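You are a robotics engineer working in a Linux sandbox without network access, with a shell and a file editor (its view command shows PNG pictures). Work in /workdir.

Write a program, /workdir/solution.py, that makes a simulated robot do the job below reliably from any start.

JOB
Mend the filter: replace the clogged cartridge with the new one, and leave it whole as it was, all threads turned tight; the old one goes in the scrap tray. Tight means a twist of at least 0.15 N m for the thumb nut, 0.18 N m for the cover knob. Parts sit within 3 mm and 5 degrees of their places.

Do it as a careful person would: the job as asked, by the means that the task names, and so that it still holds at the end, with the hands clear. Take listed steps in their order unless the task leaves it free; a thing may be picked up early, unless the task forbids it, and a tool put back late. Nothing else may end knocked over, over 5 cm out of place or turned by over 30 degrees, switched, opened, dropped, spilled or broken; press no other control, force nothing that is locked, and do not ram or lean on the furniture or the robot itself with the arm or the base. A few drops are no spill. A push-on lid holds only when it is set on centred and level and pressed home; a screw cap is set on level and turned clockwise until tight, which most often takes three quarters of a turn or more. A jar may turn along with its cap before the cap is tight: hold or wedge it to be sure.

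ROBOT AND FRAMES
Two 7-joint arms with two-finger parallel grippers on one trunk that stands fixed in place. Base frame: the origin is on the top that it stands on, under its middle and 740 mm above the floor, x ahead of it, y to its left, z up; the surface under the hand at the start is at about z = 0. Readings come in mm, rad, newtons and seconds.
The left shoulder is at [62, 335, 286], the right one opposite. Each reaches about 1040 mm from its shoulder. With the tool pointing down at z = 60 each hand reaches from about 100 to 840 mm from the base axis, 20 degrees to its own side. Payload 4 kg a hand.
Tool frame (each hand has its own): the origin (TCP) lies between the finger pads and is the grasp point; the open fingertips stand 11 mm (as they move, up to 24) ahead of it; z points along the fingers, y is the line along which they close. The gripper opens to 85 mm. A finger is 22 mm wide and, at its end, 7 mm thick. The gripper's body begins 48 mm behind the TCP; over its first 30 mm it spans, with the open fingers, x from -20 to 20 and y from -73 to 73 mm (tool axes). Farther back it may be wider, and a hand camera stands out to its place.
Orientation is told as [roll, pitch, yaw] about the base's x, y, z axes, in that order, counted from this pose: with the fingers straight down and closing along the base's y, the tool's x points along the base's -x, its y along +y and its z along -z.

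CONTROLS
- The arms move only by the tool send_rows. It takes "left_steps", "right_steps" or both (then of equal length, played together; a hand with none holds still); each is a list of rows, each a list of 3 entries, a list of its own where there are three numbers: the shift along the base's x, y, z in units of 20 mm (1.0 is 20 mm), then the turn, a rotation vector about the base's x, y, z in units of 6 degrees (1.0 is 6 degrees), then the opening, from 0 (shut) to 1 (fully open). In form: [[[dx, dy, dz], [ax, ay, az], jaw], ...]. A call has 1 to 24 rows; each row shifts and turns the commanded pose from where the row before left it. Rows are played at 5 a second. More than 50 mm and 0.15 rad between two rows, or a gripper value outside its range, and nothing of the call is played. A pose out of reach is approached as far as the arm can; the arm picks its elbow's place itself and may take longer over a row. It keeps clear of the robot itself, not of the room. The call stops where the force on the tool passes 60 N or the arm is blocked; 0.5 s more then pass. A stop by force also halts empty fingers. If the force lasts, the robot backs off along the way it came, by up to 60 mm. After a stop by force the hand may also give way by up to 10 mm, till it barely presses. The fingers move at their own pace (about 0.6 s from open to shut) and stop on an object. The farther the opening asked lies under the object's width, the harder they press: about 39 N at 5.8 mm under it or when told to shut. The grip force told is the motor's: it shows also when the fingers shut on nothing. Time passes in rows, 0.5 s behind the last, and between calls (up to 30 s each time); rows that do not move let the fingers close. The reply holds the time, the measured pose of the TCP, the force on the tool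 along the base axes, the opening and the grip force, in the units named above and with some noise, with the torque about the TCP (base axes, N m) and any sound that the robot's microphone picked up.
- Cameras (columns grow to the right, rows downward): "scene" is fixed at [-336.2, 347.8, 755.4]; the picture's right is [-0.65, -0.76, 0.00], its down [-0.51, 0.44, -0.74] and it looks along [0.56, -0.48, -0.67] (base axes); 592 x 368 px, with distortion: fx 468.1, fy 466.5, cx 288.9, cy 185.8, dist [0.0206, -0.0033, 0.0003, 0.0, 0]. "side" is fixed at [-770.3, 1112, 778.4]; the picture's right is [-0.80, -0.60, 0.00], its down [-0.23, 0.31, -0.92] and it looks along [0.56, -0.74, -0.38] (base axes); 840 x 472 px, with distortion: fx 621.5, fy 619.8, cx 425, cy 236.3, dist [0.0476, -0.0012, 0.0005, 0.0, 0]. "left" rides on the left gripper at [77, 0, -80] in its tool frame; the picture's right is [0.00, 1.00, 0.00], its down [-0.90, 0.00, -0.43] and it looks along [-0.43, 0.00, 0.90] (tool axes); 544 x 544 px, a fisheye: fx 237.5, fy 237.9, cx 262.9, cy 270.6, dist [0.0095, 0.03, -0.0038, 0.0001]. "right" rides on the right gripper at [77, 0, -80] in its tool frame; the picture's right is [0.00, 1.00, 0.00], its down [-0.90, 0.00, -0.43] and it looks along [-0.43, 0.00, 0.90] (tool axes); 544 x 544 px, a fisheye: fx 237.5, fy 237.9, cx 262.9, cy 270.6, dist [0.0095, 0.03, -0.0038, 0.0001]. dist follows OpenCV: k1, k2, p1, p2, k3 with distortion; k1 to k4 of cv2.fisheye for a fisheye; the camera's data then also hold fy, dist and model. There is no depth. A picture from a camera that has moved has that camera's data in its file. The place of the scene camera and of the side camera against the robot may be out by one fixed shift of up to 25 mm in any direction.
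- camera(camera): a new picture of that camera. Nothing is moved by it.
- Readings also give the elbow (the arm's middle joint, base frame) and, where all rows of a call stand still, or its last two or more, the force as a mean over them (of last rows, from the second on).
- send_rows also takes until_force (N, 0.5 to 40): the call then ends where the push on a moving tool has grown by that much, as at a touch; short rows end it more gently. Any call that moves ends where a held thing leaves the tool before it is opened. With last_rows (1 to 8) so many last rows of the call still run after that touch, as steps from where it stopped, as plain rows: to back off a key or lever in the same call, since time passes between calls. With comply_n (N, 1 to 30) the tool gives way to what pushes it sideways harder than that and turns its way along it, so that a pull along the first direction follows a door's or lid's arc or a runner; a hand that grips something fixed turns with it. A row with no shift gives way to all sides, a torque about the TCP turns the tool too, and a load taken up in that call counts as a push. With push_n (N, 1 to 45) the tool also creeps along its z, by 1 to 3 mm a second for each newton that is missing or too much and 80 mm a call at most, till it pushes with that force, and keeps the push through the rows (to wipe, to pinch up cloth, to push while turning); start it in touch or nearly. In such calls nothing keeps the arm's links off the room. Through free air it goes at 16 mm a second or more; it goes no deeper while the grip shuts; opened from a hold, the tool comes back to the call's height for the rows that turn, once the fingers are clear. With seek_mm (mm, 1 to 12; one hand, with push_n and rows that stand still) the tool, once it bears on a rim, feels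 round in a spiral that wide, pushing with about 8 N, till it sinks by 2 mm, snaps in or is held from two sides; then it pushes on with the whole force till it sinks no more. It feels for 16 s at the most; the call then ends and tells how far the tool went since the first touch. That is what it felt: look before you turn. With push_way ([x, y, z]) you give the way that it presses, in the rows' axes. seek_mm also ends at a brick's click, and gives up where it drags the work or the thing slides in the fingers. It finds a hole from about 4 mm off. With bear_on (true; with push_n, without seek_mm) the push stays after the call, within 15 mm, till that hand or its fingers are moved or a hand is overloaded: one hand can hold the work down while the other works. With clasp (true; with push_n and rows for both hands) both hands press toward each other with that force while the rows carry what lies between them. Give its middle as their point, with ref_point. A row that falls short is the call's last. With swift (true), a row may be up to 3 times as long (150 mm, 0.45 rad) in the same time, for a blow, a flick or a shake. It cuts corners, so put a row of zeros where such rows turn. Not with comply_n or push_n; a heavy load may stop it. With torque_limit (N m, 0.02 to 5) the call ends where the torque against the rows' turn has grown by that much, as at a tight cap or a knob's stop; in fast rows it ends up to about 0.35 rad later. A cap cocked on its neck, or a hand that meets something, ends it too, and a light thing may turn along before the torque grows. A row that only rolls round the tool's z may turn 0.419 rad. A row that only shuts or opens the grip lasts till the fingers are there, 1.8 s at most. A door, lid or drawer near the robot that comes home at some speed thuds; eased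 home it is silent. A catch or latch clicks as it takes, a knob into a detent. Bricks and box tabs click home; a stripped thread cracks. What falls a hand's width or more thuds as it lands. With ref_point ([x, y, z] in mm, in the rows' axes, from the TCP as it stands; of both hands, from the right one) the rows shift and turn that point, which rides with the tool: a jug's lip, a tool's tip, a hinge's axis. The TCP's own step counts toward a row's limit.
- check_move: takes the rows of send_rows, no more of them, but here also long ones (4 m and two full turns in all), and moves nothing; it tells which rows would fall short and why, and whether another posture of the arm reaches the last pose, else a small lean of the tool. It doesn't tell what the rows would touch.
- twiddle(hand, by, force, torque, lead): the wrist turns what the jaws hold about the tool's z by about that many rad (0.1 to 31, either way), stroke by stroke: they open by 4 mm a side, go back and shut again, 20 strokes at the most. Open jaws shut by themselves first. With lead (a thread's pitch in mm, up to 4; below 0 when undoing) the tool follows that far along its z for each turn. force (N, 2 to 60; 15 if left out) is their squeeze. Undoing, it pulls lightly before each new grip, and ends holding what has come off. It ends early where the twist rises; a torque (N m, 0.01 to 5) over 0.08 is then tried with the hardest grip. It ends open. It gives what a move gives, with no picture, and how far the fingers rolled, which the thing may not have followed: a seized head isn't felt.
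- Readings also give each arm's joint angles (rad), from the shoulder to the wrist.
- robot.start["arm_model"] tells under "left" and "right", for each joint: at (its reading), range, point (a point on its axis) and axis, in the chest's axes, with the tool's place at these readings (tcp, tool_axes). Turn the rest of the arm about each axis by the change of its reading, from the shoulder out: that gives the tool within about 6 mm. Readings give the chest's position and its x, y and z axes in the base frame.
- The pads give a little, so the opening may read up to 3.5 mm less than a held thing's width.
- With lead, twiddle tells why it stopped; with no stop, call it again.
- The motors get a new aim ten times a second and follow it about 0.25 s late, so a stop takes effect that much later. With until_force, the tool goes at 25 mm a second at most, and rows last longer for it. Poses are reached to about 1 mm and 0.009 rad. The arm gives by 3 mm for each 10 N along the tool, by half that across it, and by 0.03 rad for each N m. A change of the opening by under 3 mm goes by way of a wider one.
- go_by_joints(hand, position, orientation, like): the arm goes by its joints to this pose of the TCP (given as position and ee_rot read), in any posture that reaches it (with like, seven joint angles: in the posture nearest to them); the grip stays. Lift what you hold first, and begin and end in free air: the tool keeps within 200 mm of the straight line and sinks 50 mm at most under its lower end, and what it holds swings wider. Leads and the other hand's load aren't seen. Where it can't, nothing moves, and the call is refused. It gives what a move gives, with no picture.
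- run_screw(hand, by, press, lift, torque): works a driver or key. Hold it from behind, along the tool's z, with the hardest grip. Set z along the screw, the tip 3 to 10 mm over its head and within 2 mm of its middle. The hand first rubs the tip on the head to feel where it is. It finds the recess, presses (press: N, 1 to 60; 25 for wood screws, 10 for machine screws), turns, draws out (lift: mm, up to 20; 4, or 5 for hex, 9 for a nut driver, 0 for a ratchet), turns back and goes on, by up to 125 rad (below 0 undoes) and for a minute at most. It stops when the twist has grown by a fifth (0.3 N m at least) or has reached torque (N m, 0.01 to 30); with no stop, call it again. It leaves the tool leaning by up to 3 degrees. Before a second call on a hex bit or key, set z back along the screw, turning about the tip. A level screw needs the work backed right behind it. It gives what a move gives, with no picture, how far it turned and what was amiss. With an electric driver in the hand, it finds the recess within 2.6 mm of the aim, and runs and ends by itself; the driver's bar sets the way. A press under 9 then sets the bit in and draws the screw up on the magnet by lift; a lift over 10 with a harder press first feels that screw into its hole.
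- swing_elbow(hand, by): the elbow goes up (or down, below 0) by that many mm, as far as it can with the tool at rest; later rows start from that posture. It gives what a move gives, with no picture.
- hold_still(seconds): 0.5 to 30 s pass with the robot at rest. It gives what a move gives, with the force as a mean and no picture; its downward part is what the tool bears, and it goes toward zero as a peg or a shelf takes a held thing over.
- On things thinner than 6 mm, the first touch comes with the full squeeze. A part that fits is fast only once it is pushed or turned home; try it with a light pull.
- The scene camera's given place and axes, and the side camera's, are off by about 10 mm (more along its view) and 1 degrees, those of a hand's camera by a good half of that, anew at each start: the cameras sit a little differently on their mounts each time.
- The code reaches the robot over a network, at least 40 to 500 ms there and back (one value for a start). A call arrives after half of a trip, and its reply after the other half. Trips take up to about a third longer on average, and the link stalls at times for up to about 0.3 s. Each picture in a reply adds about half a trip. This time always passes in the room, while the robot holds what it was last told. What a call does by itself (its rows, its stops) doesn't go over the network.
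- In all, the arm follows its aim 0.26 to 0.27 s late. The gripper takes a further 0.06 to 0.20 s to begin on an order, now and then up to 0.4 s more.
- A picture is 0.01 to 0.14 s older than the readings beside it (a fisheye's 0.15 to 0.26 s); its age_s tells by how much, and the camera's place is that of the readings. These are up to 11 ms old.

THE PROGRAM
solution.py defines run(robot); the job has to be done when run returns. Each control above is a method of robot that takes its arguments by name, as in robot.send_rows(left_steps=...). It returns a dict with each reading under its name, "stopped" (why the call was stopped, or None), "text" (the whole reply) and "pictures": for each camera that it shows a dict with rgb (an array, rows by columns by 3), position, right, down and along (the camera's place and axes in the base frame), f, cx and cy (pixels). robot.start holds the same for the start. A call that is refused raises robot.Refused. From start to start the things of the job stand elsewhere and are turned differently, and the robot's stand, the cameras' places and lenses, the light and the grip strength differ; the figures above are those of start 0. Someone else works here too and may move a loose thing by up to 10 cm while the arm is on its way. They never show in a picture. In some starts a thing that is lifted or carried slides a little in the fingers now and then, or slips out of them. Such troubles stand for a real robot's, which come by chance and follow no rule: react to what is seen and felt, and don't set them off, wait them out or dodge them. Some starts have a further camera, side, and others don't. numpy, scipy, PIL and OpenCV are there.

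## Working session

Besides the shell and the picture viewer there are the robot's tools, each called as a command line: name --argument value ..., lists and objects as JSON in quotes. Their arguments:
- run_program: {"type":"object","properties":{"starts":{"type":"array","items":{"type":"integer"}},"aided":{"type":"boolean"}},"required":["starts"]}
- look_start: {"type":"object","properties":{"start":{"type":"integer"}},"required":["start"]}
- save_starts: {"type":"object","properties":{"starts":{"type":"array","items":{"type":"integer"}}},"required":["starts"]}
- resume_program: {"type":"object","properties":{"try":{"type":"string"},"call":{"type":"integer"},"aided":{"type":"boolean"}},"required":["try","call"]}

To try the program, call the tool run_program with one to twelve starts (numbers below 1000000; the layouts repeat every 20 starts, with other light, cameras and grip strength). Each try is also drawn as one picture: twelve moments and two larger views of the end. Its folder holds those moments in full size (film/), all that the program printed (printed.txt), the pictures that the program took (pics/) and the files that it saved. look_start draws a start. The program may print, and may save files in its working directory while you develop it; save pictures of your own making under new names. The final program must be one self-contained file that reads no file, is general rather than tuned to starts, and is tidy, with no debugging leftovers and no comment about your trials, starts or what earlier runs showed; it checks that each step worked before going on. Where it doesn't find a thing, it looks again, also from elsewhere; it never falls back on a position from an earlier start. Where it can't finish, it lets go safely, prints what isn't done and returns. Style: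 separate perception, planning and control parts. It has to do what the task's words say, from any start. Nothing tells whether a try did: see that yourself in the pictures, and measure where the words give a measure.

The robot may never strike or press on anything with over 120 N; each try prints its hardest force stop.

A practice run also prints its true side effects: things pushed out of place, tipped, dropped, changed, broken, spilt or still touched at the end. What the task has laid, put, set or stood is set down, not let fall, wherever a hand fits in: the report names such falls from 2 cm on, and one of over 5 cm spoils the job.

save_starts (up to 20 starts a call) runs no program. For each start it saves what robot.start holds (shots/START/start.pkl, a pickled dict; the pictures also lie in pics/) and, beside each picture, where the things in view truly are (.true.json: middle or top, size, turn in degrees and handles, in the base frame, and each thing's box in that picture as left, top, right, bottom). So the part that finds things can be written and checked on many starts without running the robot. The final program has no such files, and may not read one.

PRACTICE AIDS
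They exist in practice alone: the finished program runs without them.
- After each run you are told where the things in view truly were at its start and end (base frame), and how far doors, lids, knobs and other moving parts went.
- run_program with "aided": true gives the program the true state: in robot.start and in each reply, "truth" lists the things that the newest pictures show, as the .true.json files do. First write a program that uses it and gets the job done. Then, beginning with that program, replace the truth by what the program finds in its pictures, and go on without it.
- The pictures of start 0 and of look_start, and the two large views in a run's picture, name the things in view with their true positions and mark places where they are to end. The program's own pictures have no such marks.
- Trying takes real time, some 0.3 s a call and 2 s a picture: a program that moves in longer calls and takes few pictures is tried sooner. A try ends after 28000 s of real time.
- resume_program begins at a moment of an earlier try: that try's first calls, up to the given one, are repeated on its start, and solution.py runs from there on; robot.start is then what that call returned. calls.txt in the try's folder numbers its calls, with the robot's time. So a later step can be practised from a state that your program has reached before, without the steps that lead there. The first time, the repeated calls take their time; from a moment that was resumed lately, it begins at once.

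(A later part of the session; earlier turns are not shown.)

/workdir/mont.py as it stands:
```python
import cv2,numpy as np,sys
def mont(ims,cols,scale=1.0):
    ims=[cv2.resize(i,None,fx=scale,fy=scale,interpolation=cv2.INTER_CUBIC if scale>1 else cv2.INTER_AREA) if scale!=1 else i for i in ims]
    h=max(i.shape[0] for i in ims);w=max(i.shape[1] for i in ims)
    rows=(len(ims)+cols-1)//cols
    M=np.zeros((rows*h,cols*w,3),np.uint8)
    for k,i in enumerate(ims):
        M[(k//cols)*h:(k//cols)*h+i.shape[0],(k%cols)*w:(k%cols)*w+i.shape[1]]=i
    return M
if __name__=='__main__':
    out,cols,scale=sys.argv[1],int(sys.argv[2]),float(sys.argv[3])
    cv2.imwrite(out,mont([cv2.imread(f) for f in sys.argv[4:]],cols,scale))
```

```bash
cd /workdir && cat src/b_perception.py
```

```text
# ======================================================================================================
# Perception
# ======================================================================================================

CELL = 4.0
GRID = np.stack(np.meshgrid(np.arange(-160, 800, CELL), np.arange(-760, 760, CELL), indexing='ij'), -1)


def ramp(value, low, high):
    return np.clip((value - low) / (high - low), 0, 1)


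def ring_mean(image, inner, outer):
    """The mean of a map on GRID over a ring round each cell."""
    reach = int(outer / CELL)
    distance = np.hypot(*np.mgrid[-reach:reach + 1, -reach:reach + 1]) * CELL
    kernel = ((distance >= inner) & (distance <= outer)).astype(np.float32)
    return cv2.filter2D(image.astype(np.float32), -1, kernel / kernel.sum())


def distance_to(mask):
    return ndimage.distance_transform_edt(~mask) * CELL


def cells_of(xy):
    index = np.rint((np.asarray(xy)[..., :2] - GRID[0, 0]) / CELL).astype(int)
    return np.clip(index[..., 0], 0, GRID.shape[0] - 1), np.clip(index[..., 1], 0, GRID.shape[1] - 1)


def project(picture, mount, points):
    """Pixels of points in a fisheye picture; mount is the camera's error, a shift and a turn."""
    axes = np.array([picture['right'], picture['down'], picture['along']], float)
    local = (points - np.asarray(picture['position'], float)) @ axes.T - mount[:3]
    x, y, z = np.moveaxis(local @ Rotation.from_rotvec(mount[3:]).as_matrix(), -1, 0)
    off_axis = np.maximum(np.hypot(x, y), 1e-9)
    angle = np.minimum(np.arctan2(off_axis, z), 1.8)
    scale = angle * np.polyval([*picture['dist'][3::-1], 1], angle ** 2) / off_axis
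    return np.stack([picture['cx'] + picture['f'] * x * scale, picture['cy'] + picture['fy'] * y * scale], -1)


class Lens:
    """A hand camera's seat on its mount, found from sightings of things that stood still."""

    def __init__(self):
        self.mount = np.zeros(6)
        self.calibrated = False

    def calibrate(self, pictures, points):
        """Takes where one point seemed to be in each picture, and returns where it is."""
        pixels = [project(picture, self.mount, point) for picture, point in zip(pictures, points)]
        spread = np.array([4, 4, 6, 0.01, 0.01, 0.01])

        def misfit(x):
            point = at_height(x[6:], points[0][2])
            errors = [project(picture, x[:6], point) - pixel for picture, pixel in zip(pictures, pixels)]
            return np.concatenate([np.ravel(errors) / 0.25, x[:6] / spread])

        best = least_squares(misfit, np.r_[self.mount, points[-1][:2]], loss='soft_l1', f_scale=2,
                             x_scale=np.r_[spread, 4, 4])
        self.mount = best.x[:6]
        return best.x[6:]


def slopes(image, blur):
    smooth = cv2.GaussianBlur(image.astype(np.float32), (0, 0), blur)
    return [cv2.Sobel(smooth, cv2.CV_32F, *order) / 8 for order in ((1, 0), (0, 1))]


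def spread_out(image, mask):
    """A smooth image that follows the given one where the mask is set."""
    small = cv2.resize(np.dstack([image * mask[..., None], mask]).astype(np.float32), (68, 68),
                       interpolation=cv2.INTER_AREA)
    small = cv2.GaussianBlur(small, (0, 0), 4) + 0.02 * cv2.GaussianBlur(small, (0, 0), 20)
    return cv2.resize(small[..., :-1] / (small[..., -1:] + 1e-9), mask.shape[::-1])


def unmasked(dark):
    """All but the dark that reaches in from the top or bottom: the fisheye's surround and the fingers."""
    blobs = ndimage.label(dark)[0]
    return ~ndimage.binary_dilation(np.isin(blobs, np.r_[blobs[0], blobs[-1]]) & dark, iterations=4)


class View:
    """A hand camera's picture. Its tone is log lightness, redness and yellowness, told against the bench's."""

    def __init__(self, picture, lens, bench_points):
        self.picture, self.lens = picture, lens
        self.position = np.asarray(picture['position'], float)
        log = np.log(cv2.GaussianBlur(np.asarray(picture['rgb'], np.float32), (0, 0), 0.6) + 8)
        tone = np.dstack([log.mean(2), log[..., 0] - log[..., 1], log[..., 1] - log[..., 2]])
        self.open = unmasked(tone[..., 0] < 3.6)
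        tone -= self._usual_tone(tone, bench_points)
        self.open &= unmasked(tone[..., 0] < -1.15)
        bench = self._bench_region(tone)
        local = spread_out(tone, bench)
        self.tone = tone - spread_out(tone, bench & ((tone - local)[..., 1:].sum(2) > -0.04))
        light, red, yellow = np.moveaxis(self.tone, -1, 0)
        warm = cv2.GaussianBlur(red + yellow, (0, 0), 0.8)
        like_bench = (warm > -0.08) & (np.maximum(red, yellow) < 0.15) & (red > -0.1) & (light > -1.2)
        self.colours = {
            'plain': like_bench,
            'bench': like_bench & ndimage.binary_dilation(bench, iterations=12),
            'red': ramp(red, 0.2, 0.4) * ramp(red - yellow, 0.1, 0.3),
            'yellow': ramp(yellow, 0.2, 0.4) * ramp(yellow - red, 0.1, 0.3),
            'brown': ramp(warm, 0.2, 0.4) * (1 - ramp(red - yellow, 0.25, 0.45)) * ramp(red, 0.03, 0.1),
            'white': ramp(-warm, 0.04, 0.12) * ramp(light, -0.3, 0.1),
            'clear': ramp(-warm, 0.02, 0.08) * ramp(light, -0.9, -0.5),
            'steel': ramp(-warm, 0.07, 0.15) * (1 - ramp(light, 0.0, 0.3)),
        }

    def _usual_tone(self, tone, bench_points):
        points = at_height(bench_points, 0)
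        samples = self.sample(tone, points)[self.sample(self.open, points) > 0.9]
        if len(samples) < 50:
            samples = tone[self.open][::20]
        middle = np.median(samples, 0)
        for width in (0.15, 0.1, 0.06):
            alike = np.abs(samples - middle)[:, 1:].sum(1) < width
            middle = np.median(samples[alike], 0) if alike.any() else middle
        return middle

    def _bench_region(self, tone):
        """The edgeless patches that have the usual colour in good part; sheen pales the rest of them."""
        steep = np.linalg.norm(np.dstack(slopes(tone * [1, 2, 2], 1.2)), axis=2)
        usual = self.open & (np.abs(tone[..., 1:]).sum(2) < 0.07) & (tone[..., 0] > -0.9)
        limit = max(0.04, 2.8 * np.median(steep[usual])) if usual.any() else 0.04
        blobs = ndimage.label(ndimage.binary_erosion(self.open & (steep < limit), iterations=2))[0]
        area, votes = np.bincount(blobs.ravel()), np.bincount(blobs.ravel(), usual.ravel())
        return ((votes > 100) & (votes > 0.2 * area))[blobs] & (blobs > 0)

    def pixels(self, points):
        return project(self.picture, self.lens.mount, points)

    def sample(self, image, points):
        pixels = self.pixels(points).astype(np.float32)
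        flat = pixels.reshape(-1, 2)
        rows = np.resize(flat, (-(-len(flat) // 1024), 1024, 2))
        values = cv2.remap(image.astype(np.float32), rows, None, cv2.INTER_LINEAR)
        return values.reshape(-1, *image.shape[2:])[:len(flat)].reshape(pixels.shape[:-1] + image.shape[2:])

    def plan(self, colour, z):
        """A colour's map on GRID, as if all that is seen lay at height z."""
        return self.sample(self.colours[colour] * self.open, at_height(GRID, z))

    def sees(self, z):
        return self.sample(self.open, at_height(GRID, z))


def filter_score(view):
    """How much each cell looks like a red knob over a steel block on the open bench."""
    red = view.plan('red', KNOB.seat + KNOB.height)
    knob = ring_mean(red, 6, 13) * (1 - ring_mean(red, 26, 34)) ** 2
    block = ramp(ring_mean(view.plan('steel', 20), 25, 50), 0, 0.4)
    return knob * block * ramp(ring_mean(view.plan('plain', 0), 80, 110), 0.25, 0.75)


def part_score(view, part):
    """How much each cell looks like the part standing on the bench."""
    top = view.plan(part.colour, part.height)
    score = ring_mean(top, part.bore + 1, part.radius - 2)
    score *= ramp(ring_mean(view.plan('plain', part.height / 2), part.radius + 8, part.radius + 24), 0.3, 0.9)
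    if part.colour == 'white':
        light = view.sample(view.tone[..., 0], at_height(GRID, part.height))
        face = ring_mean(light, part.bore + 1, part.radius - 2)
        score *= 0.3 + 0.7 * ramp(face - ring_mean(light, 0, 4), 0, 0.25)
    return score


def likely_places(views, score, z, count=3):
    """The best cells by a score, over all views that see them: a list of (score, place)."""
    total, weight = 0, 0.3
    for view in views:
        closeness = view.sees(z) / (1 + (apart(GRID, view.position) / 450) ** 4)
        total = total + closeness * ndimage.uniform_filter(ndimage.maximum_filter(score(view), 5), 3)
        weight = weight + closeness
    total = total / weight
    places = []
    for _ in range(count):
        best = np.unravel_index(np.argmax(total), total.shape)
        places.append((float(total[best]), GRID[best]))
        total = np.where(apart(GRID, GRID[best]) < 50, 0, total)
    return places


class Tray(NamedTuple):
    centre: np.ndarray
    heading: float

    def depth(self, xy):
        """How far points lie inside the tray's outline."""
        local = (xy - self.centre) @ np.array([unit(self.heading), unit(self.heading + np.pi / 2)]).T
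        return (TRAY_SIZE / 2 - np.abs(local)).min(-1)


def find_tray(views):
    """The red patch that is most like the tray in size, or None."""
    best, least = None, 45.0
    for view in views:
        rim, foot = (ndimage.binary_fill_holes(ndimage.binary_closing(view.plan('red', z) > 0.5, iterations=2))
                     for z in (TRAY_HEIGHT, 8))
        blobs, count = ndimage.label(ndimage.binary_opening(rim & foot, iterations=3))
        for blob in range(1, count + 1):
            points = GRID[blobs == blob].astype(np.float32)
            centre, size, degrees = cv2.minAreaRect(points)
            heading = np.radians(degrees) + (np.pi / 2 if size[1] > size[0] else 0)
            area = len(points) * CELL ** 2
            misfit = (np.abs(np.sort(size)[::-1] + CELL - TRAY_SIZE).sum() + 40 * abs(1 - area / TRAY_SIZE.prod())
                      + apart(centre, view.position) / 40)
            if misfit < least:
                best, least = Tray(np.array(centre), heading), misfit
    return best


class Fix(NamedTuple):
    """Where a part was seen, which way a lobe of it points, and how well the picture bore that out."""
    place: np.ndarray
    phase: float
    edges: float
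    colour: float

    @property
    def sure(self):
        return self.edges > 0.45 and self.colour > 0.5


def outline(part, toward, phase):
    """Points on the edges of a standing part that show from one side, their normals and their ring's number."""
    angles = np.linspace(0, 2 * np.pi, 48, endpoint=False)
    wave = 1.3 if part.lobes else 0.0
    radius = part.radius + wave * np.cos(part.lobes * (angles - phase))
    lean = np.arctan(wave * part.lobes * np.sin(part.lobes * (angles - phase)) / radius)
    rings = [(radius[:, None] * unit(angles), part.height, angles + lean)]
    if part.colour == 'clear':
        near = toward + np.linspace(-1.3, 1.3, 24)
        rings.append((part.radius * unit(near), 0, near))
    else:
        rings.append((part.bore * unit(angles[::2]), part.height, angles[::2]))
    return (np.concatenate([at_height(xy, z) for xy, z, _ in rings]),
            at_height(unit(np.concatenate([facing for *_, facing in rings])), 0),
            np.repeat([0, 1], [len(facing) for *_, facing in rings]))


class EdgeFit:
    """Lays the outline of a part that stands with its foot at a given height on the edges in a view."""

    def __init__(self, view, part, foot):
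        self.view, self.part, self.foot = view, part, foot
        if part.colour == 'red':
            image, blur, self.faint = view.picture['rgb'] @ np.array([[1], [-1], [0]]) / 100, 0.8, 0.05
        elif part.colour == 'clear':
            image, blur, self.faint = view.tone * [0.35, 2.5, 2.5], 1.2, 0.025
        else:
            image, blur, self.faint = view.tone, 0.6, 0.06
        self.slopes = np.dstack(slopes(image, blur))

    def outline(self, place, phase):
        return outline(self.part, np.arctan2(*(self.view.position[:2] - place)[::-1]), phase)

    def steps(self, place, phase, shifts):
        """The strength of the edge at each outline point, for each of the shifts of the points."""
        points, normals, _ = self.outline(place, phase)
        points = points + at_height(place, self.foot)
        tangent = self.view.pixels(points + np.cross([0, 0, 0.5], normals)) - self.view.pixels(points)
        tangent /= np.linalg.norm(tangent, axis=-1, keepdims=True)
        along_u, along_v = np.split(self.view.sample(self.slopes, points + shifts), 2, axis=-1)
        return np.linalg.norm(along_u * tangent[:, 1:] - along_v * tangent[:, :1], axis=-1)

    def match(self, place, phase, shifts):
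        steps = self.steps(place, phase, at_height(shifts, 0)[:, None])
        return (steps / (steps + self.faint)).mean(1)

    def search(self, guess, reach):
        steps = np.arange(-reach, reach + 0.5)
        shifts = np.stack(np.meshgrid(steps, steps), -1).reshape(-1, 2)
        phases = np.radians(np.arange(0, 60, 7.5)) if self.part.lobes else [0.0]
        scores = np.array([self.match(guess, phase, shifts) for phase in phases])
        which, where = np.unravel_index(np.argmax(scores), scores.shape)
        return guess + shifts[where], phases[which]

    def refine(self, place, phase):
        """Least squares on the nearest edge across each outline point; each ring's size is left free."""
        across = np.linspace(-2.4, 2.4, 25)
        for _ in range(4):
            points, normals, ring = self.outline(place, phase)
            steps = self.steps(place, phase, across[:, None, None] * normals)
            peak = np.maximum(steps - 0.7 * steps.max(0), 0)
            offset = across @ peak / (peak.sum(0) + 1e-9)
            weight = steps.max(0) / (steps.max(0) + 2 * self.faint) * (np.abs(offset) < 2)
            weight *= np.where(ring == 0, 0.03, 1) if self.part.lobes else 1
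            turn = points[:, 0] * normals[:, 1] - points[:, 1] * normals[:, 0]
            model = np.c_[normals[:, :2], turn / 10, ring == 0, ring == 1]
            if self.part.colour == 'clear':
                model[:, 3] += model[:, 4]
                model[:, 4] = 0
            change = np.zeros(5)
            for tolerance in (2.0, 0.8, 0.5, 0.4):
                trust = weight / (1 + ((offset - model @ change) / tolerance) ** 2)
                change = np.linalg.solve(model.T * trust @ model + 0.005 * np.eye(5), model.T * trust @ offset)
            place, phase = place + change[:2], phase + change[2] / 10
        return place, phase


def fit_part(view, part, guess, foot, reach=10):
    """Where a standing part is, within reach of the guess."""
    fit = EdgeFit(view, part, foot)
    place, phase = fit.refine(*fit.search(np.array(guess[:2], float), reach))
    face = place + (part.radius + part.bore) / 2 * unit(np.linspace(0, 2 * np.pi, 24))
    colour = view.sample(view.colours[part.colour], at_height(face, foot + part.height)).mean()
    return Fix(place, phase, float(fit.match(place, phase, np.zeros((1, 2)))[0]), float(colour))



def spot_part(view, part, near, reach):
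    """A sure fix of a part that stands on the bench within reach of a place, or None."""
    def score(seen):
        return part_score(seen, part) * (1 - ramp(apart(GRID, near), reach, reach + 40))

    guesses = [near] + [place for value, place in likely_places([view], score, part.height) if value > 0.2]
    fixes = (fit_part(view, part, guess, 0, reach=12) for guess in guesses)
    return next((fix for fix in fixes if fix.sure), None)


def share_of(view, colour, place, radius, z):
    """How much of the camera's half of a disc has a colour; a held part may hide the other half."""
    toward = np.arctan2(*(view.position[:2] - place)[::-1])
    points = place + np.linspace(0, radius, 8)[:, None, None] * unit(toward + np.linspace(-1.5, 1.5, 16))
    return float(view.sample(view.colours[colour], at_height(points, z)).mean())
```

```bash
cd /workdir && cat src/c_planning.py; cat lv.py vv.py
```

```text
# ======================================================================================================
# Planning
# ======================================================================================================
# A pose is [x, y, z, heading, tilt]. The heading is the way from the fingers to the hand's camera. The
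# arm is most at ease when that is its bearing, the way from its own foot to the hand; the twist is the
# difference. A tilt below 0 points the fingers away from the camera's side.

FINGERTIP = 24.0
HOVER = 70.0
TOWER = KNOB.seat + KNOB.height + 4
POST = np.zeros(2)


def pose_at(place, z, heading, tilt=0.0):
    return np.array([place[0], place[1], z, heading, tilt], float)


def polar_pose(base, radius, way, z, twist=0.0):
    return pose_at(base + radius * unit(way), z, way + twist)


def axes_of(pose):
    return Rotation.from_euler('ZXY', [pose[3], np.pi, pose[4]])


def raised(pose, by):
    return pose + [0, 0, by, 0, 0]


def at_least(pose, z):
    return raised(pose, max(0.0, z - pose[2]))


def backed_off(pose, by):
    return pose - np.r_[axes_of(pose).apply([0, 0, by]), 0, 0]


def bearing(base, place):
    return np.arctan2(place[1] - base[1], place[0] - base[0])


def grip_offset(part, tilt):
    """From the middle of a standing part's foot to the TCP: along the heading, and up."""
    lowest = FINGERTIP * np.cos(tilt) + 11 * abs(np.sin(tilt))
    return -10 * np.sin(tilt), max(part.grip, lowest + 1.5)


def grip_pose(part, place, foot, heading, tilt=0.0):
    ahead, up = grip_offset(part, tilt)
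    return pose_at(place + ahead * unit(heading), foot + up, heading, tilt)


def opening_for(part):
    return min(85.0, part.width + 24)


def on_flats(heading, part, phase):
    """The nearest heading at which the jaws meet two flats of a lobed part."""
    if not part.lobes or phase is None:
        return heading
    return heading + wrapped(phase - heading, 2 * np.pi / part.lobes)


def sweep(start, goal, base, step, turn):
    """Poses from start to goal, on a spiral about the arm's foot."""
    angles, radii = (np.array([measure(base, start), measure(base, goal)]) for measure in (bearing, apart))
    length = np.linalg.norm([radii.max() * np.ptp(angles), np.ptp(radii), goal[2] - start[2]])
    count = int(np.ceil(max(length / step, np.linalg.norm((goal - start)[3:]) / turn, 1e-6)))
    share = np.arange(1, count + 1) / count
    poses = start + share[:, None] * (goal - start)
    poses[:, :2] = base + np.interp(share, [0, 1], radii)[:, None] * unit(np.interp(share, [0, 1], angles))
    return poses


def routes(start, goal, base):
    """Ways from start to goal, each a list of corners: straight on, or along an arc about the arm's foot."""
    floor = min(start[2], goal[2])
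    for level in [floor] + [z for z in (120, 165, 210, 260, 320, 380) if z > floor + 10]:
        ends = [at_least(end, min(level, 230)) for end in (start, goal)]
        yield [at_least(start, level), at_least(goal, level), goal]
        for radius in (250, 320, 400, 480):
            arc = [np.r_[base + radius * unit(bearing(base, end)), max(end[2], level), end[3:]] for end in ends]
            yield [ends[0], *arc, ends[1], goal]


def hand_points(pose, opening, carried):
    """Points on the hand, and on the foot of what it carries."""
    half = opening / 2
    boxes = [((-11, 11), (half, half + 8), (FINGERTIP, 0)), ((-12, 12), (half + 20,), (-10,)),
             ((-20, 20), (0, half, half + 30), (-35,)), ((70, 86, 102), (0, 18), (-75, -115)),
             ((-60, -40), (0, 25), (-75, -120)), ((50, 85), (0, 22, 45), (-135, -170))]
    points = [(x, side * y, z) for xs, ys, zs in boxes for x in xs for y in ys for z in zs for side in (-1, 1)]
    round_it = unit(np.arange(12) * np.pi / 6)
    points = np.concatenate([points, *(at_height(46 * round_it, z) for z in (-85, -170, -250, -330))])
    points = pose[:3] + axes_of(pose).apply(points)
    if carried:
        ahead, up = grip_offset(carried, pose[4])
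        foot = pose[:2] - ahead * unit(pose[3]) + np.r_[carried.radius * round_it, np.zeros((1, 2))]
        points = np.concatenate([points, at_height(foot, pose[2] - up)])
    return points


class Bench:
    """What is known to stand on the bench, and where it was seen to be bare."""

    def __init__(self, bases):
        self.bases = bases
        self.bare = self.strange = np.zeros(GRID.shape[:2], bool)
        self.stud = None
        self.tray = None
        self.loose = {}

    def chart(self, views):
        """Marks the bare cells, and those ahead of the robot with something unknown, like the leaflet or wall."""
        self.bare = np.any([(view.plan('bench', 0) > 0.9) & (apart(GRID, view.position) < 950) for view in views], 0)
        known = (self.known_heights() > 0) | (self.tray.depth(GRID) > -6)
        unknown = ~self.bare & (distance_to(known) > 6) & (GRID[..., 0] > 110)
        self.strange = distance_to(distance_to(~unknown) > 18) <= 20

    def sample_points(self, camera):
        """Points that a camera at this place mostly sees as bare bench."""
        below = self.bare & (apart(GRID, camera) < max(camera[2], 150))
        ahead = (GRID[..., 0] > 60) & (GRID[..., 0] < 400) & (np.abs(GRID[..., 1]) < 350)
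        return GRID[below if below.sum() > 500 else ahead][::3]

    def known_heights(self, aim=None):
        """A height map of the known things, but for the part that stands at the aim."""
        discs = [(place, part.radius + 2, part.height) for part, place in self.loose.items()]
        discs = [disc for disc in (*discs, (self.stud, COVER.radius, TOWER)) if aim is None or apart(disc[0], aim) > 10]
        discs += [(self.stud, BLOCK_RADIUS, BLOCK_HEIGHT), (POST, 55, 160), *((base, 46, 330) for base in self.bases)]
        rim = np.where(np.abs(self.tray.depth(GRID) - 2) <= 3, TRAY_HEIGHT, 0)
        return np.max([rim, *(np.where(apart(GRID, place) <= radius, z, 0) for place, radius, z in discs)], 0)

    def height_maps(self, aim=None):
        """Three maps with less and less margin. The first takes unknown things as tall right from their edge."""
        known, strange = self.known_heights(aim), self.strange
        sloping = np.where(strange, np.minimum(275, 70 + 2.2 * distance_to(~strange)), 0)
        return [cv2.dilate(np.maximum(known, unknown).astype(np.float32),
                           cv2.getStructuringElement(cv2.MORPH_ELLIPSE, (size, size)))
                for unknown, size in ((275 * strange, 11), (sloping, 7), (sloping, 3))]

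    def free_spots(self, part, users):
        """Bare spots for a part, the best first; users is a list of (arm's foot, tilt of its hand)."""
        taken = ~self.bare | (self.known_heights() > 0) | (self.tray.depth(GRID) > 0)
        room = distance_to(taken)
        cost = 0.6 * apart(GRID, self.stud) - 2 * np.minimum(room, 60)
        cost += 2 * np.maximum(0, 115 - distance_to(self.strange)) + 1.5 * np.maximum(0, 80 - GRID[..., 0])
        keep_off = [(POST, 160), *((base, 190) for base in self.bases), *((place, 85) for place in self.loose.values())]
        for place, distance in keep_off:
            cost += 2.5 * np.maximum(0, distance - apart(GRID, place))
        for base, tilt in users:
            cost += 8 * np.maximum(0, np.abs(apart(GRID, base) - 200 * tilt - 440) - 160)
        cost[room < part.radius + 22] = np.inf
        for _ in range(20):
            best = np.unravel_index(np.argmin(cost), cost.shape)
            if np.isfinite(cost[best]):
                yield GRID[best]
                cost[apart(GRID, GRID[best]) < 40] = np.inf


def is_clear(heights, poses, opening, carried=None, gap=3.0):
    for pose in poses:
        points = hand_points(pose, opening, carried)
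        below = heights[cells_of(points)]
        if np.any(points[:, 2] < np.where(below > 0, below + gap, -1)):
            return False
    return True


def in_reach(base, pose):
    """A first sieve: the wrist must lie neither too near the shoulder nor too far from it."""
    return 250 < np.linalg.norm(backed_off(pose, 310)[:3] - np.r_[base, 286]) < 730


def clear_routes(bench, base, start, goal, opening, carried):
    """The routes that keep clear of things: low, short and roomy ones first."""
    maps, ranked, offered = bench.height_maps(), [], set()
    for corners in routes(start, goal, base):
        poses = np.concatenate([corners[:1], *(sweep(a, b, base, 20, 0.2) for a, b in zip(corners, corners[1:-1]))])
        cost = poses[:, 2].max() + 0.15 * apart(poses[1:], poses[:-1]).sum() + 10 * len(corners)
        ranked += [(cost + penalty, heights, corners, poses) for heights, penalty in zip(maps, (0, 70, 200))]
    for _, heights, corners, poses in sorted(ranked, key=lambda entry: entry[0]):
        key = np.round(corners).tobytes()
        if key not in offered and is_clear(heights, poses, opening, carried, gap=8):
            offered.add(key)
            yield corners


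def grip_options(bench, base, part, place, foot, tilt=0.0, phase=None):
    """Poses at which the hand can take or leave a part that stands at a place, the roomiest first."""
    offered = set()
    for heights in bench.height_maps(aim=place):
        for twist in (0, 0.5, -0.5, 1.0, -1.0, 1.55, -1.55, 2.1, -2.1, 2.6, -2.6):
            heading = on_flats(bearing(base, place) + twist, part, phase)
            pose = grip_pose(part, place, foot, heading, tilt)
            way_in = np.linspace(backed_off(pose, HOVER), pose, 4)
            if (round(heading, 2) not in offered and all(in_reach(base, step) for step in way_in)
                    and is_clear(heights, way_in, opening_for(part))):
                offered.add(round(heading, 2))
                yield pose


def stroke_options(bench, base, part, phase):
    """Pairs of headings (low, high) to turn a part on the stud between, a whole number of flats apart."""
    heights = bench.height_maps(aim=bench.stud)[1]
    for span in (4 * np.pi / 3, np.pi, 2 * np.pi / 3):
        for shift in (0, 0.5, -0.5, 1.0, -1.0):
            low = on_flats(bearing(base, bench.stud) + shift - span / 2, part, phase)
            poses = [grip_pose(part, bench.stud, part.seat, heading) for heading in np.linspace(low, low + span, 16)]
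            if is_clear(heights, poses, opening_for(part)):
                yield low, low + span


def vantages(base, place, z, twists=(0, 0.8, -0.8)):
    """Poses at about height z from which the hand's camera sees a place well."""
    way, distance = bearing(base, place), apart(base, place)
    for radius in dict.fromkeys([np.clip(distance, 270, 660), np.clip(distance, 320, 560)]):
        for twist in twists:
            yield polar_pose(base, radius, way, z, twist)
    yield polar_pose(base, np.clip(distance, 260, 480), way, max(z, 240), twists[0])
"""lv.py run_start [from to] [mode]: compact log. mode s=summary (default), a=all"""
import sys,re,glob
f=glob.glob(f'/workdir/runs/{sys.argv[1]}*/log.txt')[0]
a,b=(int(sys.argv[2]),int(sys.argv[3])) if len(sys.argv)>3 else (0,10**6)
mode=sys.argv[4] if len(sys.argv)>4 else 's'
n=0;study=False
for l in open(f):
    l=l.rstrip()
    m=re.match(r'  (\d+) ',l)
    if m:n=int(m.group(1))
    if not a<=n<=b:continue
    if l.startswith('# ') and not l.startswith('#  '):study=l.startswith('# study_knob') and '->' not in l
    if mode=='s':
        if study or l.startswith(('#  stud','# plan_s')) or (m and ' PIC ' in l) or ('is_held_back' in l and 'STOP' in l):continue
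        if m and not re.search(r'STOP|NO|REFU|\||sound|thud',l):continue
    l=re.sub(r'STOP row (\d+) \(\w+ hand\): (the )?(\w+ \w+).*?( \| |$)',r'STOP\1 \3 ',l)
    if 'q' not in mode:l=re.sub(r' q [-\d.,]+','',l)
    l=re.sub(r' r [-\d.]+,[-\d.]+,',' y',l) if 'r' not in mode else l
    l=l.replace('until_force','uf').replace('torque_limit','tl').replace('clogged cartridge','OLD').replace('new cartridge','NEW').replace('cover knob','KNOB').replace('thumb nut','NUT').replace('guess-off','d').replace('truefoot','tf').replace(' ph 0','')
    print(l.strip()[:190])
"""helpers to load dev pictures"""
import pickle,glob,numpy as np,cv2
from lib import *
from mont import mont
FRONT=GRID[(GRID[...,0]>60)&(GRID[...,0]<400)&(abs(GRID[...,1])<350)][::7]
TN={KNOB:'cover knob',COVER:'filter cover',NUT:'thumb nut',OLD:'clogged cartridge',NEW:'new cartridge'}
def pics(run): return sorted(int(f[-7:-4]) for f in glob.glob(f'/workdir/runs/{run}/p[0-9][0-9][0-9].pkl'))
def pic(run,n): return pickle.load(open(f'/workdir/runs/{run}/p{n:03d}.pkl','rb'))
def view(run,n,mount=None):
    P=pic(run,n);l=Lens();l.mount=np.array(P['mount'] if mount is None else mount);return View(P,l,FRONT)
def true(P,part): return next((t for t in P['truth'] or [] if t['name']==TN[part]),None)
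def crop(v,p3,half=60,scale=3,im=None):
    u=v.pixels(np.array(p3,float));im=v.picture['rgb'][...,::-1] if im is None else im
    M=np.array([[scale,0,scale*(half-u[0])],[0,scale,scale*(half-u[1])]],float)
    return cv2.warpAffine(np.ascontiguousarray(im),M,(2*half*scale,2*half*scale),flags=cv2.INTER_CUBIC)
if __name__=='__main__':
    import sys
    ims=[]
    for n in sys.argv[2:]:
        im=pic(sys.argv[1],int(n))['rgb'][...,::-1].copy();cv2.putText(im,n,(4,20),0,0.7,(0,255,255),2);ims.append(im)
    cv2.imwrite('/workdir/v/a.png',mont(ims,min(3,len(ims))))
```

```bash
cd /workdir && python3 lv.py 019_start42 270 310 aq | cut -c1-260
```

```text
270 check NO right hand would fall short: row 3, 4, 5, 7 (row 3: joint 4 at its end (1 is at the shoulder); short by 25.0 mm and 0.471 rad; another posture of the arm reaches the last pose)
271 check NO right hand would fall short: row 3, 4, 5 (row 3: joint 4 at its end (1 is at the shoulder); short by 24.0 mm and 0.524 rad; another posture of the arm reaches the last pose)
272 check NO right hand would fall short: row 2, 3, 4, 5 (row 2: joint 4 at its end (1 is at the shoulder); short by 5.0 mm and 0.105 rad; another posture of the arm reaches the last pose)
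273 check NO right hand would fall short: row 2, 3, 4, 5, 6 (row 2: joint 4 at its end (1 is at the shoulder); short by 15.0 mm and 0.332 rad; another posture of the arm reaches the last pos
275 t583 R move<go 1 p 262.7,298.6,209.9 y-1.882 F 0.4,0.3,0.7 Tz 0.0 w 33.7 q 1.3,1.0,0.2,0.6,-0.2,1.6,0.1,152,5,523
276 t585 R move<go 6 p 209.4,127.4,210.2 y-1.880 F 0.7,-0.5,-0.1 Tz -0.01 w 33.7 q 1.4,0.5,0.3,1.5,-0.1,1.1,0.1,95,-135,660
277 t589 R move<go 16 p 205.7,128.6,209.7 y0.220 F -0.1,0.2,0.1 Tz -0.01 w 33.7 q 1.4,0.4,-0.1,1.7,0.5,1.0,1.6,98,-160,671
278 t593 R move<go 10 p 286.2,386.4,209.7 y0.220 F 0.6,0.2,-0.4 Tz 0.03 w 33.7 q 1.4,1.3,-0.1,0.0,0.4,1.7,2.0,136,64,417
279 t595 R move<go 5 p 286.1,387.2,128.8 y0.220 F 0.0,0.2,-0.6 Tz 0.0 w 33.7 q 1.4,1.2,-0.1,0.4,0.4,1.4,1.9,138,54,439
280 PIC right W323,60,16 C241,1,31 N367,157,6/y-15 K112,128,11/y111 O291,388,108 T287,388,4/y-104
281 t600 R feel<lower 20 uf=4.0 p 286.2,386.6,54.9 y0.220 F -0.7,-0.5,0.5 Tz -0.03 w 33.7 q 1.4,1.3,-0.1,0.6,0.4,1.2,1.8,145,60,420
282 t604 R feel<lower 11 uf=4.0 p 285.8,386.3,40.4 y0.220 F -0.4,1.2,0.2 Tz 0.0 w 33.7 q 1.4,1.3,-0.1,0.6,0.4,1.2,1.8,144,63,416 STOP11 force on
283 t605 R set_jaws<release 1 p 286.0,386.1,40.2 y0.220 F 0.3,0.1,-0.1 Tz -0.03 w 49.5 q 1.4,1.3,-0.1,0.6,0.4,1.2,1.8,144,63,416
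284 t607 R move<lower 4 p 262.0,382.0,108.1 y0.220 F -0.0,-0.2,0.1 Tz 0.02 w 49.5 q 1.4,1.2,-0.1,0.6,0.4,1.3,1.8,130,50,454
285 PIC right W323,60,16 C241,1,31 N367,157,6/y-15 K112,128,11/y111 O291,387,20 T287,388,4/y-104
fit OLD foot 4.0 at 290.7,386.7 d 0.9,-0.0 e 0.79 c 1.00  err -0.3,-0.3 tf 4
# put_in_tray -> True
# fetch NEW right
# pick right NEW 0.0
287 t613 R move<go 20 p 320.1,57.7,152.2 y-2.159 F -0.0,-0.4,0.2 Tz 0.02 w 57.5 q 1.1,0.5,0.2,1.7,-0.1,0.9,0.1,156,-138,645
288 PIC right W323,60,16 C241,1,31 N367,157,6/y-15 K112,128,11/y111 O291,387,20 T287,388,4/y-104
fit NEW foot 0.0 at 323.6,59.9 d 3.6,3.9 e 0.80 c 1.00  err 0.6,-0.1 tf 0
290 t619 R move<go 14 p 323.4,59.8,104.2 y2.574 F 0.4,-0.0,-0.1 Tz 0.02 w 57.5 q 1.4,0.7,0.6,1.7,-0.5,0.9,-1.1,122,-78,614
291 PIC right W323,60,16 C241,1,31 N367,157,6/y-15 K112,128,11/y111 O291,387,20 T287,388,4/y-104
fit NEW foot 0.0 at 323.6,59.4 d 0.1,-0.5 ph 60 e 0.81 c 1.00  err 0.6,-0.6 tf 0
292 t620 R move<close_on 1 p 323.1,61.2,80.0 y2.566 F -0.2,0.2,0.5 Tz -0.02 w 57.5 q 1.3,0.7,0.6,1.7,-0.5,0.8,-1.1,128,-65,602
293 t624 R feel<close_on 13 uf=4.0 p 323.7,60.4,34.6 y2.568 F 0.3,0.5,0.3 Tz 0.02 w 57.5 q 1.3,0.8,0.5,1.8,-0.6,0.7,-1.0,144,-42,580
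294 t625 R true_up<close_on 2 p 323.9,60.6,34.9 y2.568 F -1.3,-0.1,-0.4 Tz -0.01 w 57.5 q 1.3,0.8,0.5,1.8,-0.6,0.7,-1.0,144,-42,580
295 t627 R set_jaws<grip 1 p 324.5,59.7,35.0 y2.568 F 0.1,-0.1,-0.0 Tz 0.0 w 33.7 q 1.3,0.8,0.5,1.8,-0.6,0.7,-1.0,144,-39,579
296 t628 R move<pick 2 p 323.2,60.4,77.3 y2.568 F -0.8,0.3,0.1 Tz 0.02 w 33.7 q 1.3,0.7,0.6,1.8,-0.5,0.8,-1.1,128,-59,603
# pick -> True
# fetch -> True
# put_on NEW
298 t630 R move<go 3 p 324.2,58.8,163.2 y2.568 F -0.5,0.6,-0.5 Tz 0.0 w 33.7 q 1.4,0.6,0.7,1.7,-0.4,1.0,-1.2,109,-101,637
299 t635 R move<go 15 p 239.1,130.2,170.3 y-1.939 F -0.1,-0.1,0.1 Tz 0.02 w 33.7 q 1.3,0.6,0.2,1.6,-0.1,1.0,0.1,125,-116,641
300 PIC right W239,129,152 C241,1,31 N367,157,6/y-15 K112,128,11/y111 O291,387,20 T287,388,4/y-104
fit NEW foot 134.3 at 238.5,126.8 d -0.6,-3.4 ph 60 e 0.63 c 0.49 UNSURE err -0.5,-2.2 tf 136
# slide_on NEW 42
301 t637 R move<slide_on 2 p 237.1,129.2,154.6 y-1.941 F 1.0,0.3,-0.4 Tz 0.03 w 33.7 q 1.3,0.6,0.2,1.6,-0.1,1.0,0.1,123,-110,638
302 t638 R true_up<slide_on 2 p 240.3,130.0,155.1 y-1.948 F 0.7,-0.5,-0.2 Tz 0.01 w 33.7 q 1.3,0.6,0.2,1.6,-0.1,1.0,0.1,123,-105,634
303 t644 R feel<slide_on 24 uf=4.0 p 241.2,130.5,116.5 y-1.948 F -1.8,2.3,-1.1 Tz 0.02 w 33.7 q 1.3,0.6,0.2,1.6,-0.1,0.9,0.1,129,-90,626 STOP23 force on
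304 t664 R seek<slide_on 3 push_n=8 seek_mm=4 p 239.5,131.7,76.3 y-1.986 F -0.4,0.6,6.6 Tz 0.02 w 33.7 q 1.3,0.7,0.2,1.7,-0.1,0.8,0.1,138,-67,608  the right tool went since the first touch: 
305 t666 R set_jaws<release 1 p 239.5,131.5,76.2 y-1.986 F -0.2,-0.1,0.4 Tz 0.01 w 49.4 q 1.3,0.7,0.2,1.7,-0.1,0.8,0.1,138,-67,608
306 t668 R move<put_on 2 p 227.8,134.8,159.7 y-1.977 F -0.2,0.1,0.5 Tz -0.02 w 49.4 q 1.3,0.6,0.2,1.6,-0.1,1.0,0.0,126,-107,639
Traceback (most recent call last):
File "solution.py", line 1251, in run
_run(r)
~~~~^^^
File "solution.py", line 1177, in run
work.put_on(part)
~~~~~~~~~~~^^^^^^
File "solution.py", line 1231, in wrap
r = f(self, *a, **k)
File "solution.py", line 1118, in put_on
hand.move(at_least(hand.pose, TOWER + 40))
~~~~~~~~~^^^^^^^^^^^^^^^^^^^^^^^^^^^^^^^^^
File "solution.py", line 711, in move
raise Failure(f'the {self.side} hand did not get where it was sent ({stopped})')
<run_path>.Failure: the right hand did not get where it was sent (None)

307 t670 R run<<module>  seconds=1 p 227.9,134.8,159.7 y-1.977 F 0.2,0.0,-0.2 Tz 0.0 w 49.4 q 1.3,0.6,0.2,1.6,-0.1,1.0,0.0,126,-107,639
308 PIC right W239,130,58 C241,1,31 N367,157,6/y-15 K112,128,11/y111 O291,387,20 T287,388,4/y-104
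```

```bash
cd /workdir && ls runs/019_start42 | grep -v pkl; sed -n '300,310p' runs/019_start42/calls.txt | cut -c1-600; grep -h "^  304 " runs/019_start42/log.txt
```

```text
calls.txt
film
film.png
log.txt
pics
printed.txt
solution.py
300 635.1 s camera
301 636.8 s send_rows
302 638.2 s send_rows
303 643.6 s send_rows
304 664.3 s send_rows
305 666.3 s send_rows
306 667.7 s send_rows
307 669.7 s hold_still
308 670.1 s camera
  304 t664 R seek<slide_on 3 push_n=8 seek_mm=4 p 239.5,131.7,76.3 r 0.009,0.002,-1.986 F -0.4,0.6,6.6 Tz 0.02 w 33.7 q 1.3,0.7,0.2,1.7,-0.1,0.8,0.1,138,-67,608  the right tool went since the first touch: [-1.8, 1.0, -0.5]
```

```bash
cd /workdir && for s in 41 43 44 45 46; do echo == $s; python3 lv.py 019_start$s | grep -E "seek|UNSURE|NO|REFU|thud|click|crack|tighten|^# (pick|fetch|put_down)" | grep -v -- "-> True" | cut -c1-170 | head -50; done
```

```text
== 41
# take_off KNOB
fit KNOB foot 97.0 at 297.6,240.7 d 0.1,0.1 ph 14 e 0.73 c 1.00  err 0.6,0.7 tf 97
# put_down right
fit KNOB foot 0.0 at 208.5,147.3 d 0.5,-0.7 ph 16 e 0.82 c 1.00  err 0.5,0.3 tf 0
fit cover foot 36.0 at 298.6,242.4 d 1.0,1.9 e 0.79 c 0.44 UNSURE err 1.6,2.4 tf 36
# put_down right
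# put_down right
# fetch OLD left 0.0
# put_down right left 0.0
# pick left OLD 0.0
# pick -> False
# pick right OLD 0.0
# pick -> False
# pick left OLD -0.35
# pick -> False
# pick right OLD -0.35
# put_down right left 0.0
# pick left OLD 0.0
# pick -> False
# pick right OLD 0.0
# pick -> False
# pick left OLD -0.35
# pick -> False
# pick right OLD -0.35
# put_down right left 0.0
# pick left OLD 0.0
# pick -> False
# pick right OLD 0.0
# pick -> False
# pick left OLD -0.35
# pick -> False
# pick right OLD -0.35
# fetch -> False
# fetch OLD right -0.35
317 check NO right hand would fall short: row 3, 4, 5 (row 3: joint 4 at its end (1 is at the shoulder); short by 20.0 mm and 0.367 rad; another posture of the arm reache
318 check NO right hand would fall short: row 3, 4, 5 (row 3: joint 4 at its end (1 is at the shoulder); short by 22.0 mm and 0.471 rad; another posture of the arm reache
319 check NO right hand would fall short: row 2, 3, 4, 5, 6 (row 2: joint 4 at its end (1 is at the shoulder); short by 4.0 mm and 0.052 rad; another posture of the arm r
320 check NO right hand would fall short: row 2, 3, 4, 5, 6 (row 2: joint 4 at its end (1 is at the shoulder); short by 14.0 mm and 0.297 rad; another posture of the arm 
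# fetch NEW right
# pick right NEW 0.0
333 check NO right hand would fall short: row 3, 4, 5 (row 3: joint 4 at its end (1 is at the shoulder); short by 8.0 mm and 0.192 rad; another posture of the arm reaches
334 check NO right hand would fall short: row 4, 5, 6 (row 4: joint 4 at its end (1 is at the shoulder); short by 21.0 mm and 0.436 rad; another posture of the arm reache
335 check NO right hand would fall short: row 4 (row 4: joint 4 at its end (1 is at the shoulder); short by 19.0 mm and 0.367 rad; another posture of the arm reaches the 
336 check NO right hand would fall short: row 4 (row 4: joint 4 at its end (1 is at the shoulder); short by 24.0 mm and 0.489 rad; another posture of the arm reaches the 
# fetch NUT right
# pick right NUT 0.0
# tighten NUT
# fetch cover right
# pick right cover 0.0
fit cover foot 0.0 at 122.3,150.9 d -2.6,1.7 ph 60 e 0.18 c 0.31 UNSURE err 36.3,38.9 tf 0
== 43
# take_off KNOB
fit KNOB foot 97.0 at 240.2,-220.4 d 0.0,0.0 ph 60 e 0.74 c 1.00  err 0.2,-0.4 tf 97
# put_down left
fit KNOB foot 0.0 at 239.4,-92.4 d -0.6,-0.4 ph 57 e 0.82 c 1.00  err 0.4,-0.4 tf 0
fit cover foot 36.0 at 242.5,-222.6 d 2.2,-2.2 e 0.69 c 0.46 UNSURE err 2.5,-2.6 tf 36
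# put_down left
# put_down left
# fetch OLD left 0.0
# fetch NEW left
# pick left NEW 0.0
# fetch NUT left
# pick left NUT 0.0
fit NUT foot 0.0 at 316.0,-74.6 d -9.4,-1.4 ph 60 e 0.06 c 0.00 UNSURE err 76.0,-52.6 tf 0
# tighten NUT
# fetch cover left
# pick left cover 0.0
fit cover foot 36.0 at 246.2,-225.0 d 6.0,-4.6 e 0.67 c 0.47 UNSURE err 6.2,-5.0 tf 36
# fetch KNOB left
# pick left KNOB 0.0
fit KNOB foot 0.0 at 239.9,-92.0 d 0.5,0.4 ph 57 e 0.83 c 1.00  err 0.9,-0.0 tf 0
fit KNOB foot 0.0 at 239.7,-92.2 d -0.2,-0.1 ph 57 e 0.80 c 1.00  err 0.7,-0.2 tf 0
# put_on KNOB
fit KNOB foot 133.8 at 240.1,-220.0 d -0.7,1.2 ph 48 e 0.55 c 1.00  err -0.9,0.0 tf 134
# slide_on KNOB 103.3
# screw_down KNOB -3.3489322135960276 0.839857991190363 {'turned': np.float64(4.1887902047863905)}
# tighten KNOB
fit KNOB foot 97.0 at 240.2,-220.5 d -0.0,-0.1 ph 14 e 0.75 c 1.00  err 0.2,-0.5 tf 97
== 44
# take_off KNOB
fit KNOB foot 97.0 at 296.1,240.5 d -0.1,-0.0 ph 15 e 0.74 c 1.00  err -0.9,0.5 tf 97
# put_down right
fit KNOB foot 0.0 at 203.7,148.5 d -0.3,0.5 ph 16 e 0.84 c 1.00  err -0.3,0.5 tf 0
fit cover foot 36.0 at 297.5,242.4 d 1.3,1.9 ph 60 e 0.79 c 0.43 UNSURE err 0.5,2.4 tf 36
# put_down right
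# put_down right
# fetch OLD left 0.0
# put_down right left 0.0
# pick left OLD 0.0
# fetch NEW right
# pick right NEW 0.0
# fetch NUT right
# pick right NUT 0.0
# tighten NUT
# fetch cover right
# pick right cover 0.0
418 t813 R seek<slide_on 3 push_n=8 seek_mm=4 p 297.0,242.0,91.8 y-1.960 F 1.0,0.2,3.5 Tz 0.01 w 52.2 STOP3 it sank
fit cover foot 36.0 at 296.7,242.6 d 0.5,2.1 ph 60 e 0.77 c 0.47 UNSURE err 0.7,1.6 tf 36
# fetch KNOB right
# pick right KNOB 0.0
fit KNOB foot 0.0 at 203.7,148.4 d 0.1,-0.1 ph 16 e 0.84 c 1.00  err -0.3,0.4 tf 0
fit KNOB foot 0.0 at 203.9,148.3 d 0.2,-0.0 ph 16 e 0.81 c 1.00  err -0.1,0.3 tf 0
# put_on KNOB
fit KNOB foot 133.8 at 295.6,240.9 d -0.4,0.5 ph 7 e 0.63 c 1.00  err -0.4,-0.1 tf 134
# slide_on KNOB 103.3
# screw_down KNOB -0.9165244849636383 3.2722657198227525 {'turned': np.float64(4.1887902047863905)}
# tighten KNOB
fit KNOB foot 97.0 at 296.4,240.5 d 0.2,0.0 ph 29 e 0.74 c 1.00  err -0.6,0.5 tf 97
== 45
# take_off KNOB
fit KNOB foot 97.0 at 189.4,-70.0 d -0.1,-0.1 ph 60 e 0.76 c 1.00  err -0.6,0.0 tf 97
# put_down left
fit KNOB foot 0.0 at 183.7,61.1 d -0.3,1.1 ph 57 e 0.80 c 1.00  err -0.3,0.1 tf 0
fit cover foot 36.0 at 191.3,-72.1 d 1.9,-2.2 e 0.72 c 0.46 UNSURE err 1.3,-2.1 tf 36
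# put_down left
# put_down left
# fetch OLD left 0.0
# fetch NEW left
# pick left NEW 0.0
261 check NO left hand would fall short: row 10, 11 (row 10: the arm would meet the other arm; short by 15.0 mm and 0.0 rad; no clear posture reaches the last pose from h
262 check NO left hand would fall short: row 9, 11, 12 (row 9: the arm would meet the other arm; short by 7.0 mm and 0.035 rad; no clear posture reaches the last pose fro
# fetch NUT left
# pick left NUT 0.0
fit NUT foot 0.0 at 198.6,-190.7 d -1.6,11.8 e 0.07 c 0.00 UNSURE err -75.4,-54.7 tf 0
# pick -> False
# pick right NUT 0.0
# pick -> False
# pick left NUT -0.35
# put_down left left 0.0
# pick left NUT 0.0
# tighten NUT
# fetch cover left
# pick left cover 0.0
fit cover foot 0.0 at 321.3,-69.1 d -0.0,0.7 e 0.45 c 1.00 UNSURE err 1.3,-1.1 tf 0
445 t859 L seek<slide_on 3 push_n=8 seek_mm=4 p 190.5,-71.8,91.0 y1.878 F 2.0,-0.5,6.4 Tz -0.01 w 52.0 STOP3 it sank
fit cover foot 36.0 at 191.8,-72.6 d 2.3,-2.7 ph 60 e 0.70 c 0.46 UNSURE err 1.8,-2.6 tf 36
# fetch KNOB left
# pick left KNOB 0.0
fit KNOB foot 0.0 at 184.0,61.0 d 0.3,-0.1 ph 57 e 0.83 c 1.00  err -0.0,-0.0 tf 0
fit KNOB foot 0.0 at 184.0,61.0 d 0.0,0.0 ph 57 e 0.81 c 1.00  err 0.0,0.0 tf 0
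# put_on KNOB
fit KNOB foot 134.6 at 188.4,-69.2 d -0.5,0.6 ph 47 e 0.59 c 1.00  err -0.6,0.8 tf 135
# slide_on KNOB 103.3
# screw_down KNOB -3.351959360186742 0.8368308445996484 {'turned': np.float64(4.1887902047863905)}
# tighten KNOB
fit KNOB foot 97.0 at 189.2,-69.9 d -0.2,-0.0 ph 14 e 0.74 c 1.00  err -0.8,0.1 tf 97
== 46
# take_off KNOB
fit KNOB foot 97.0 at 296.7,240.7 d -0.1,0.1 ph 14 e 0.71 c 1.00  err -0.3,0.7 tf 97
# put_down right
fit KNOB foot 0.0 at 188.4,168.0 d 0.4,0.0 ph 16 e 0.78 c 1.00  err 0.4,0.0 tf 0
fit cover foot 36.0 at 297.6,243.0 d 0.9,2.4 e 0.77 c 0.48 UNSURE err 0.6,3.0 tf 36
# put_down right
# put_down right
# fetch OLD left 0.0
# put_down right left 0.0
# pick left OLD 0.0
# fetch NEW right
# pick right NEW 0.0
295 check NO right hand would fall short: row 10, 11, 12 (row 10: the arm would meet the other arm; short by 20.0 mm and 0.035 rad; no clear posture reaches the last pose
296 check NO right hand would fall short: row 10, 11, 12, 13 (row 10: the arm would meet the other arm; short by 20.0 mm and 0.035 rad; no clear posture reaches the last 
297 check NO right hand would fall short: row 10, 11, 12 (row 10: the arm would meet the other arm; short by 17.0 mm and 0.052 rad; no clear posture reaches the last pose
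298 check NO right hand would fall short: row 10, 11, 12, 13 (row 10: the arm would meet the other arm; short by 38.0 mm and 0.105 rad; no clear posture reaches the last 
299 check NO right hand would fall short: row 12 (row 12: the arm would meet the other arm; short by 36.0 mm and 0.0 rad; no clear posture reaches the last pose from here
300 check NO right hand would fall short: row 13 (row 13: the arm would meet the other arm; short by 37.0 mm and 0.0 rad; no clear posture reaches the last pose from here
301 check NO right hand would fall short: row 12 (row 12: the arm would meet the other arm; short by 36.0 mm and 0.0 rad; no clear posture reaches the last pose from here
302 check NO right hand would fall short: row 11 (row 11: the arm would meet the other arm; short by 35.0 mm and 0.0 rad; no clear posture reaches the last pose from here
303 check NO right hand would fall short: row 11 (row 11: the arm would meet the other arm; short by 35.0 mm and 0.0 rad; no clear posture reaches the last pose from here
304 check NO right hand would fall short: row 11 (row 11: the arm would meet the other arm; short by 35.0 mm and 0.0 rad; no clear posture reaches the last pose from here
# fetch NUT right
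# pick right NUT 0.0
# tighten NUT
# fetch cover right
# pick right cover 0.0
# fetch KNOB right
# pick right KNOB 0.0
fit KNOB foot 0.0 at 188.5,168.0 d 0.1,0.0 ph 16 e 0.81 c 1.00  err 0.5,0.0 tf 0
fit KNOB foot 0.0 at 188.3,168.2 d -0.2,0.1 ph 16 e 0.78 c 1.00  err 0.3,0.2 tf 0
# put_on KNOB
fit KNOB foot 132.9 at 295.0,238.3 d -1.4,-2.0 ph 8 e 0.64 c 1.00  err -1.0,-1.7 tf 134
# slide_on KNOB 103.3
# screw_down KNOB -0.9166344652909251 3.2721557394954655 {'turned': np.float64(4.1887902047863905)}
# tighten KNOB
fit KNOB foot 97.0 at 296.8,240.7 d 0.0,0.1 ph 30 e 0.72 c 1.00  err -0.2,0.7 tf 97
```

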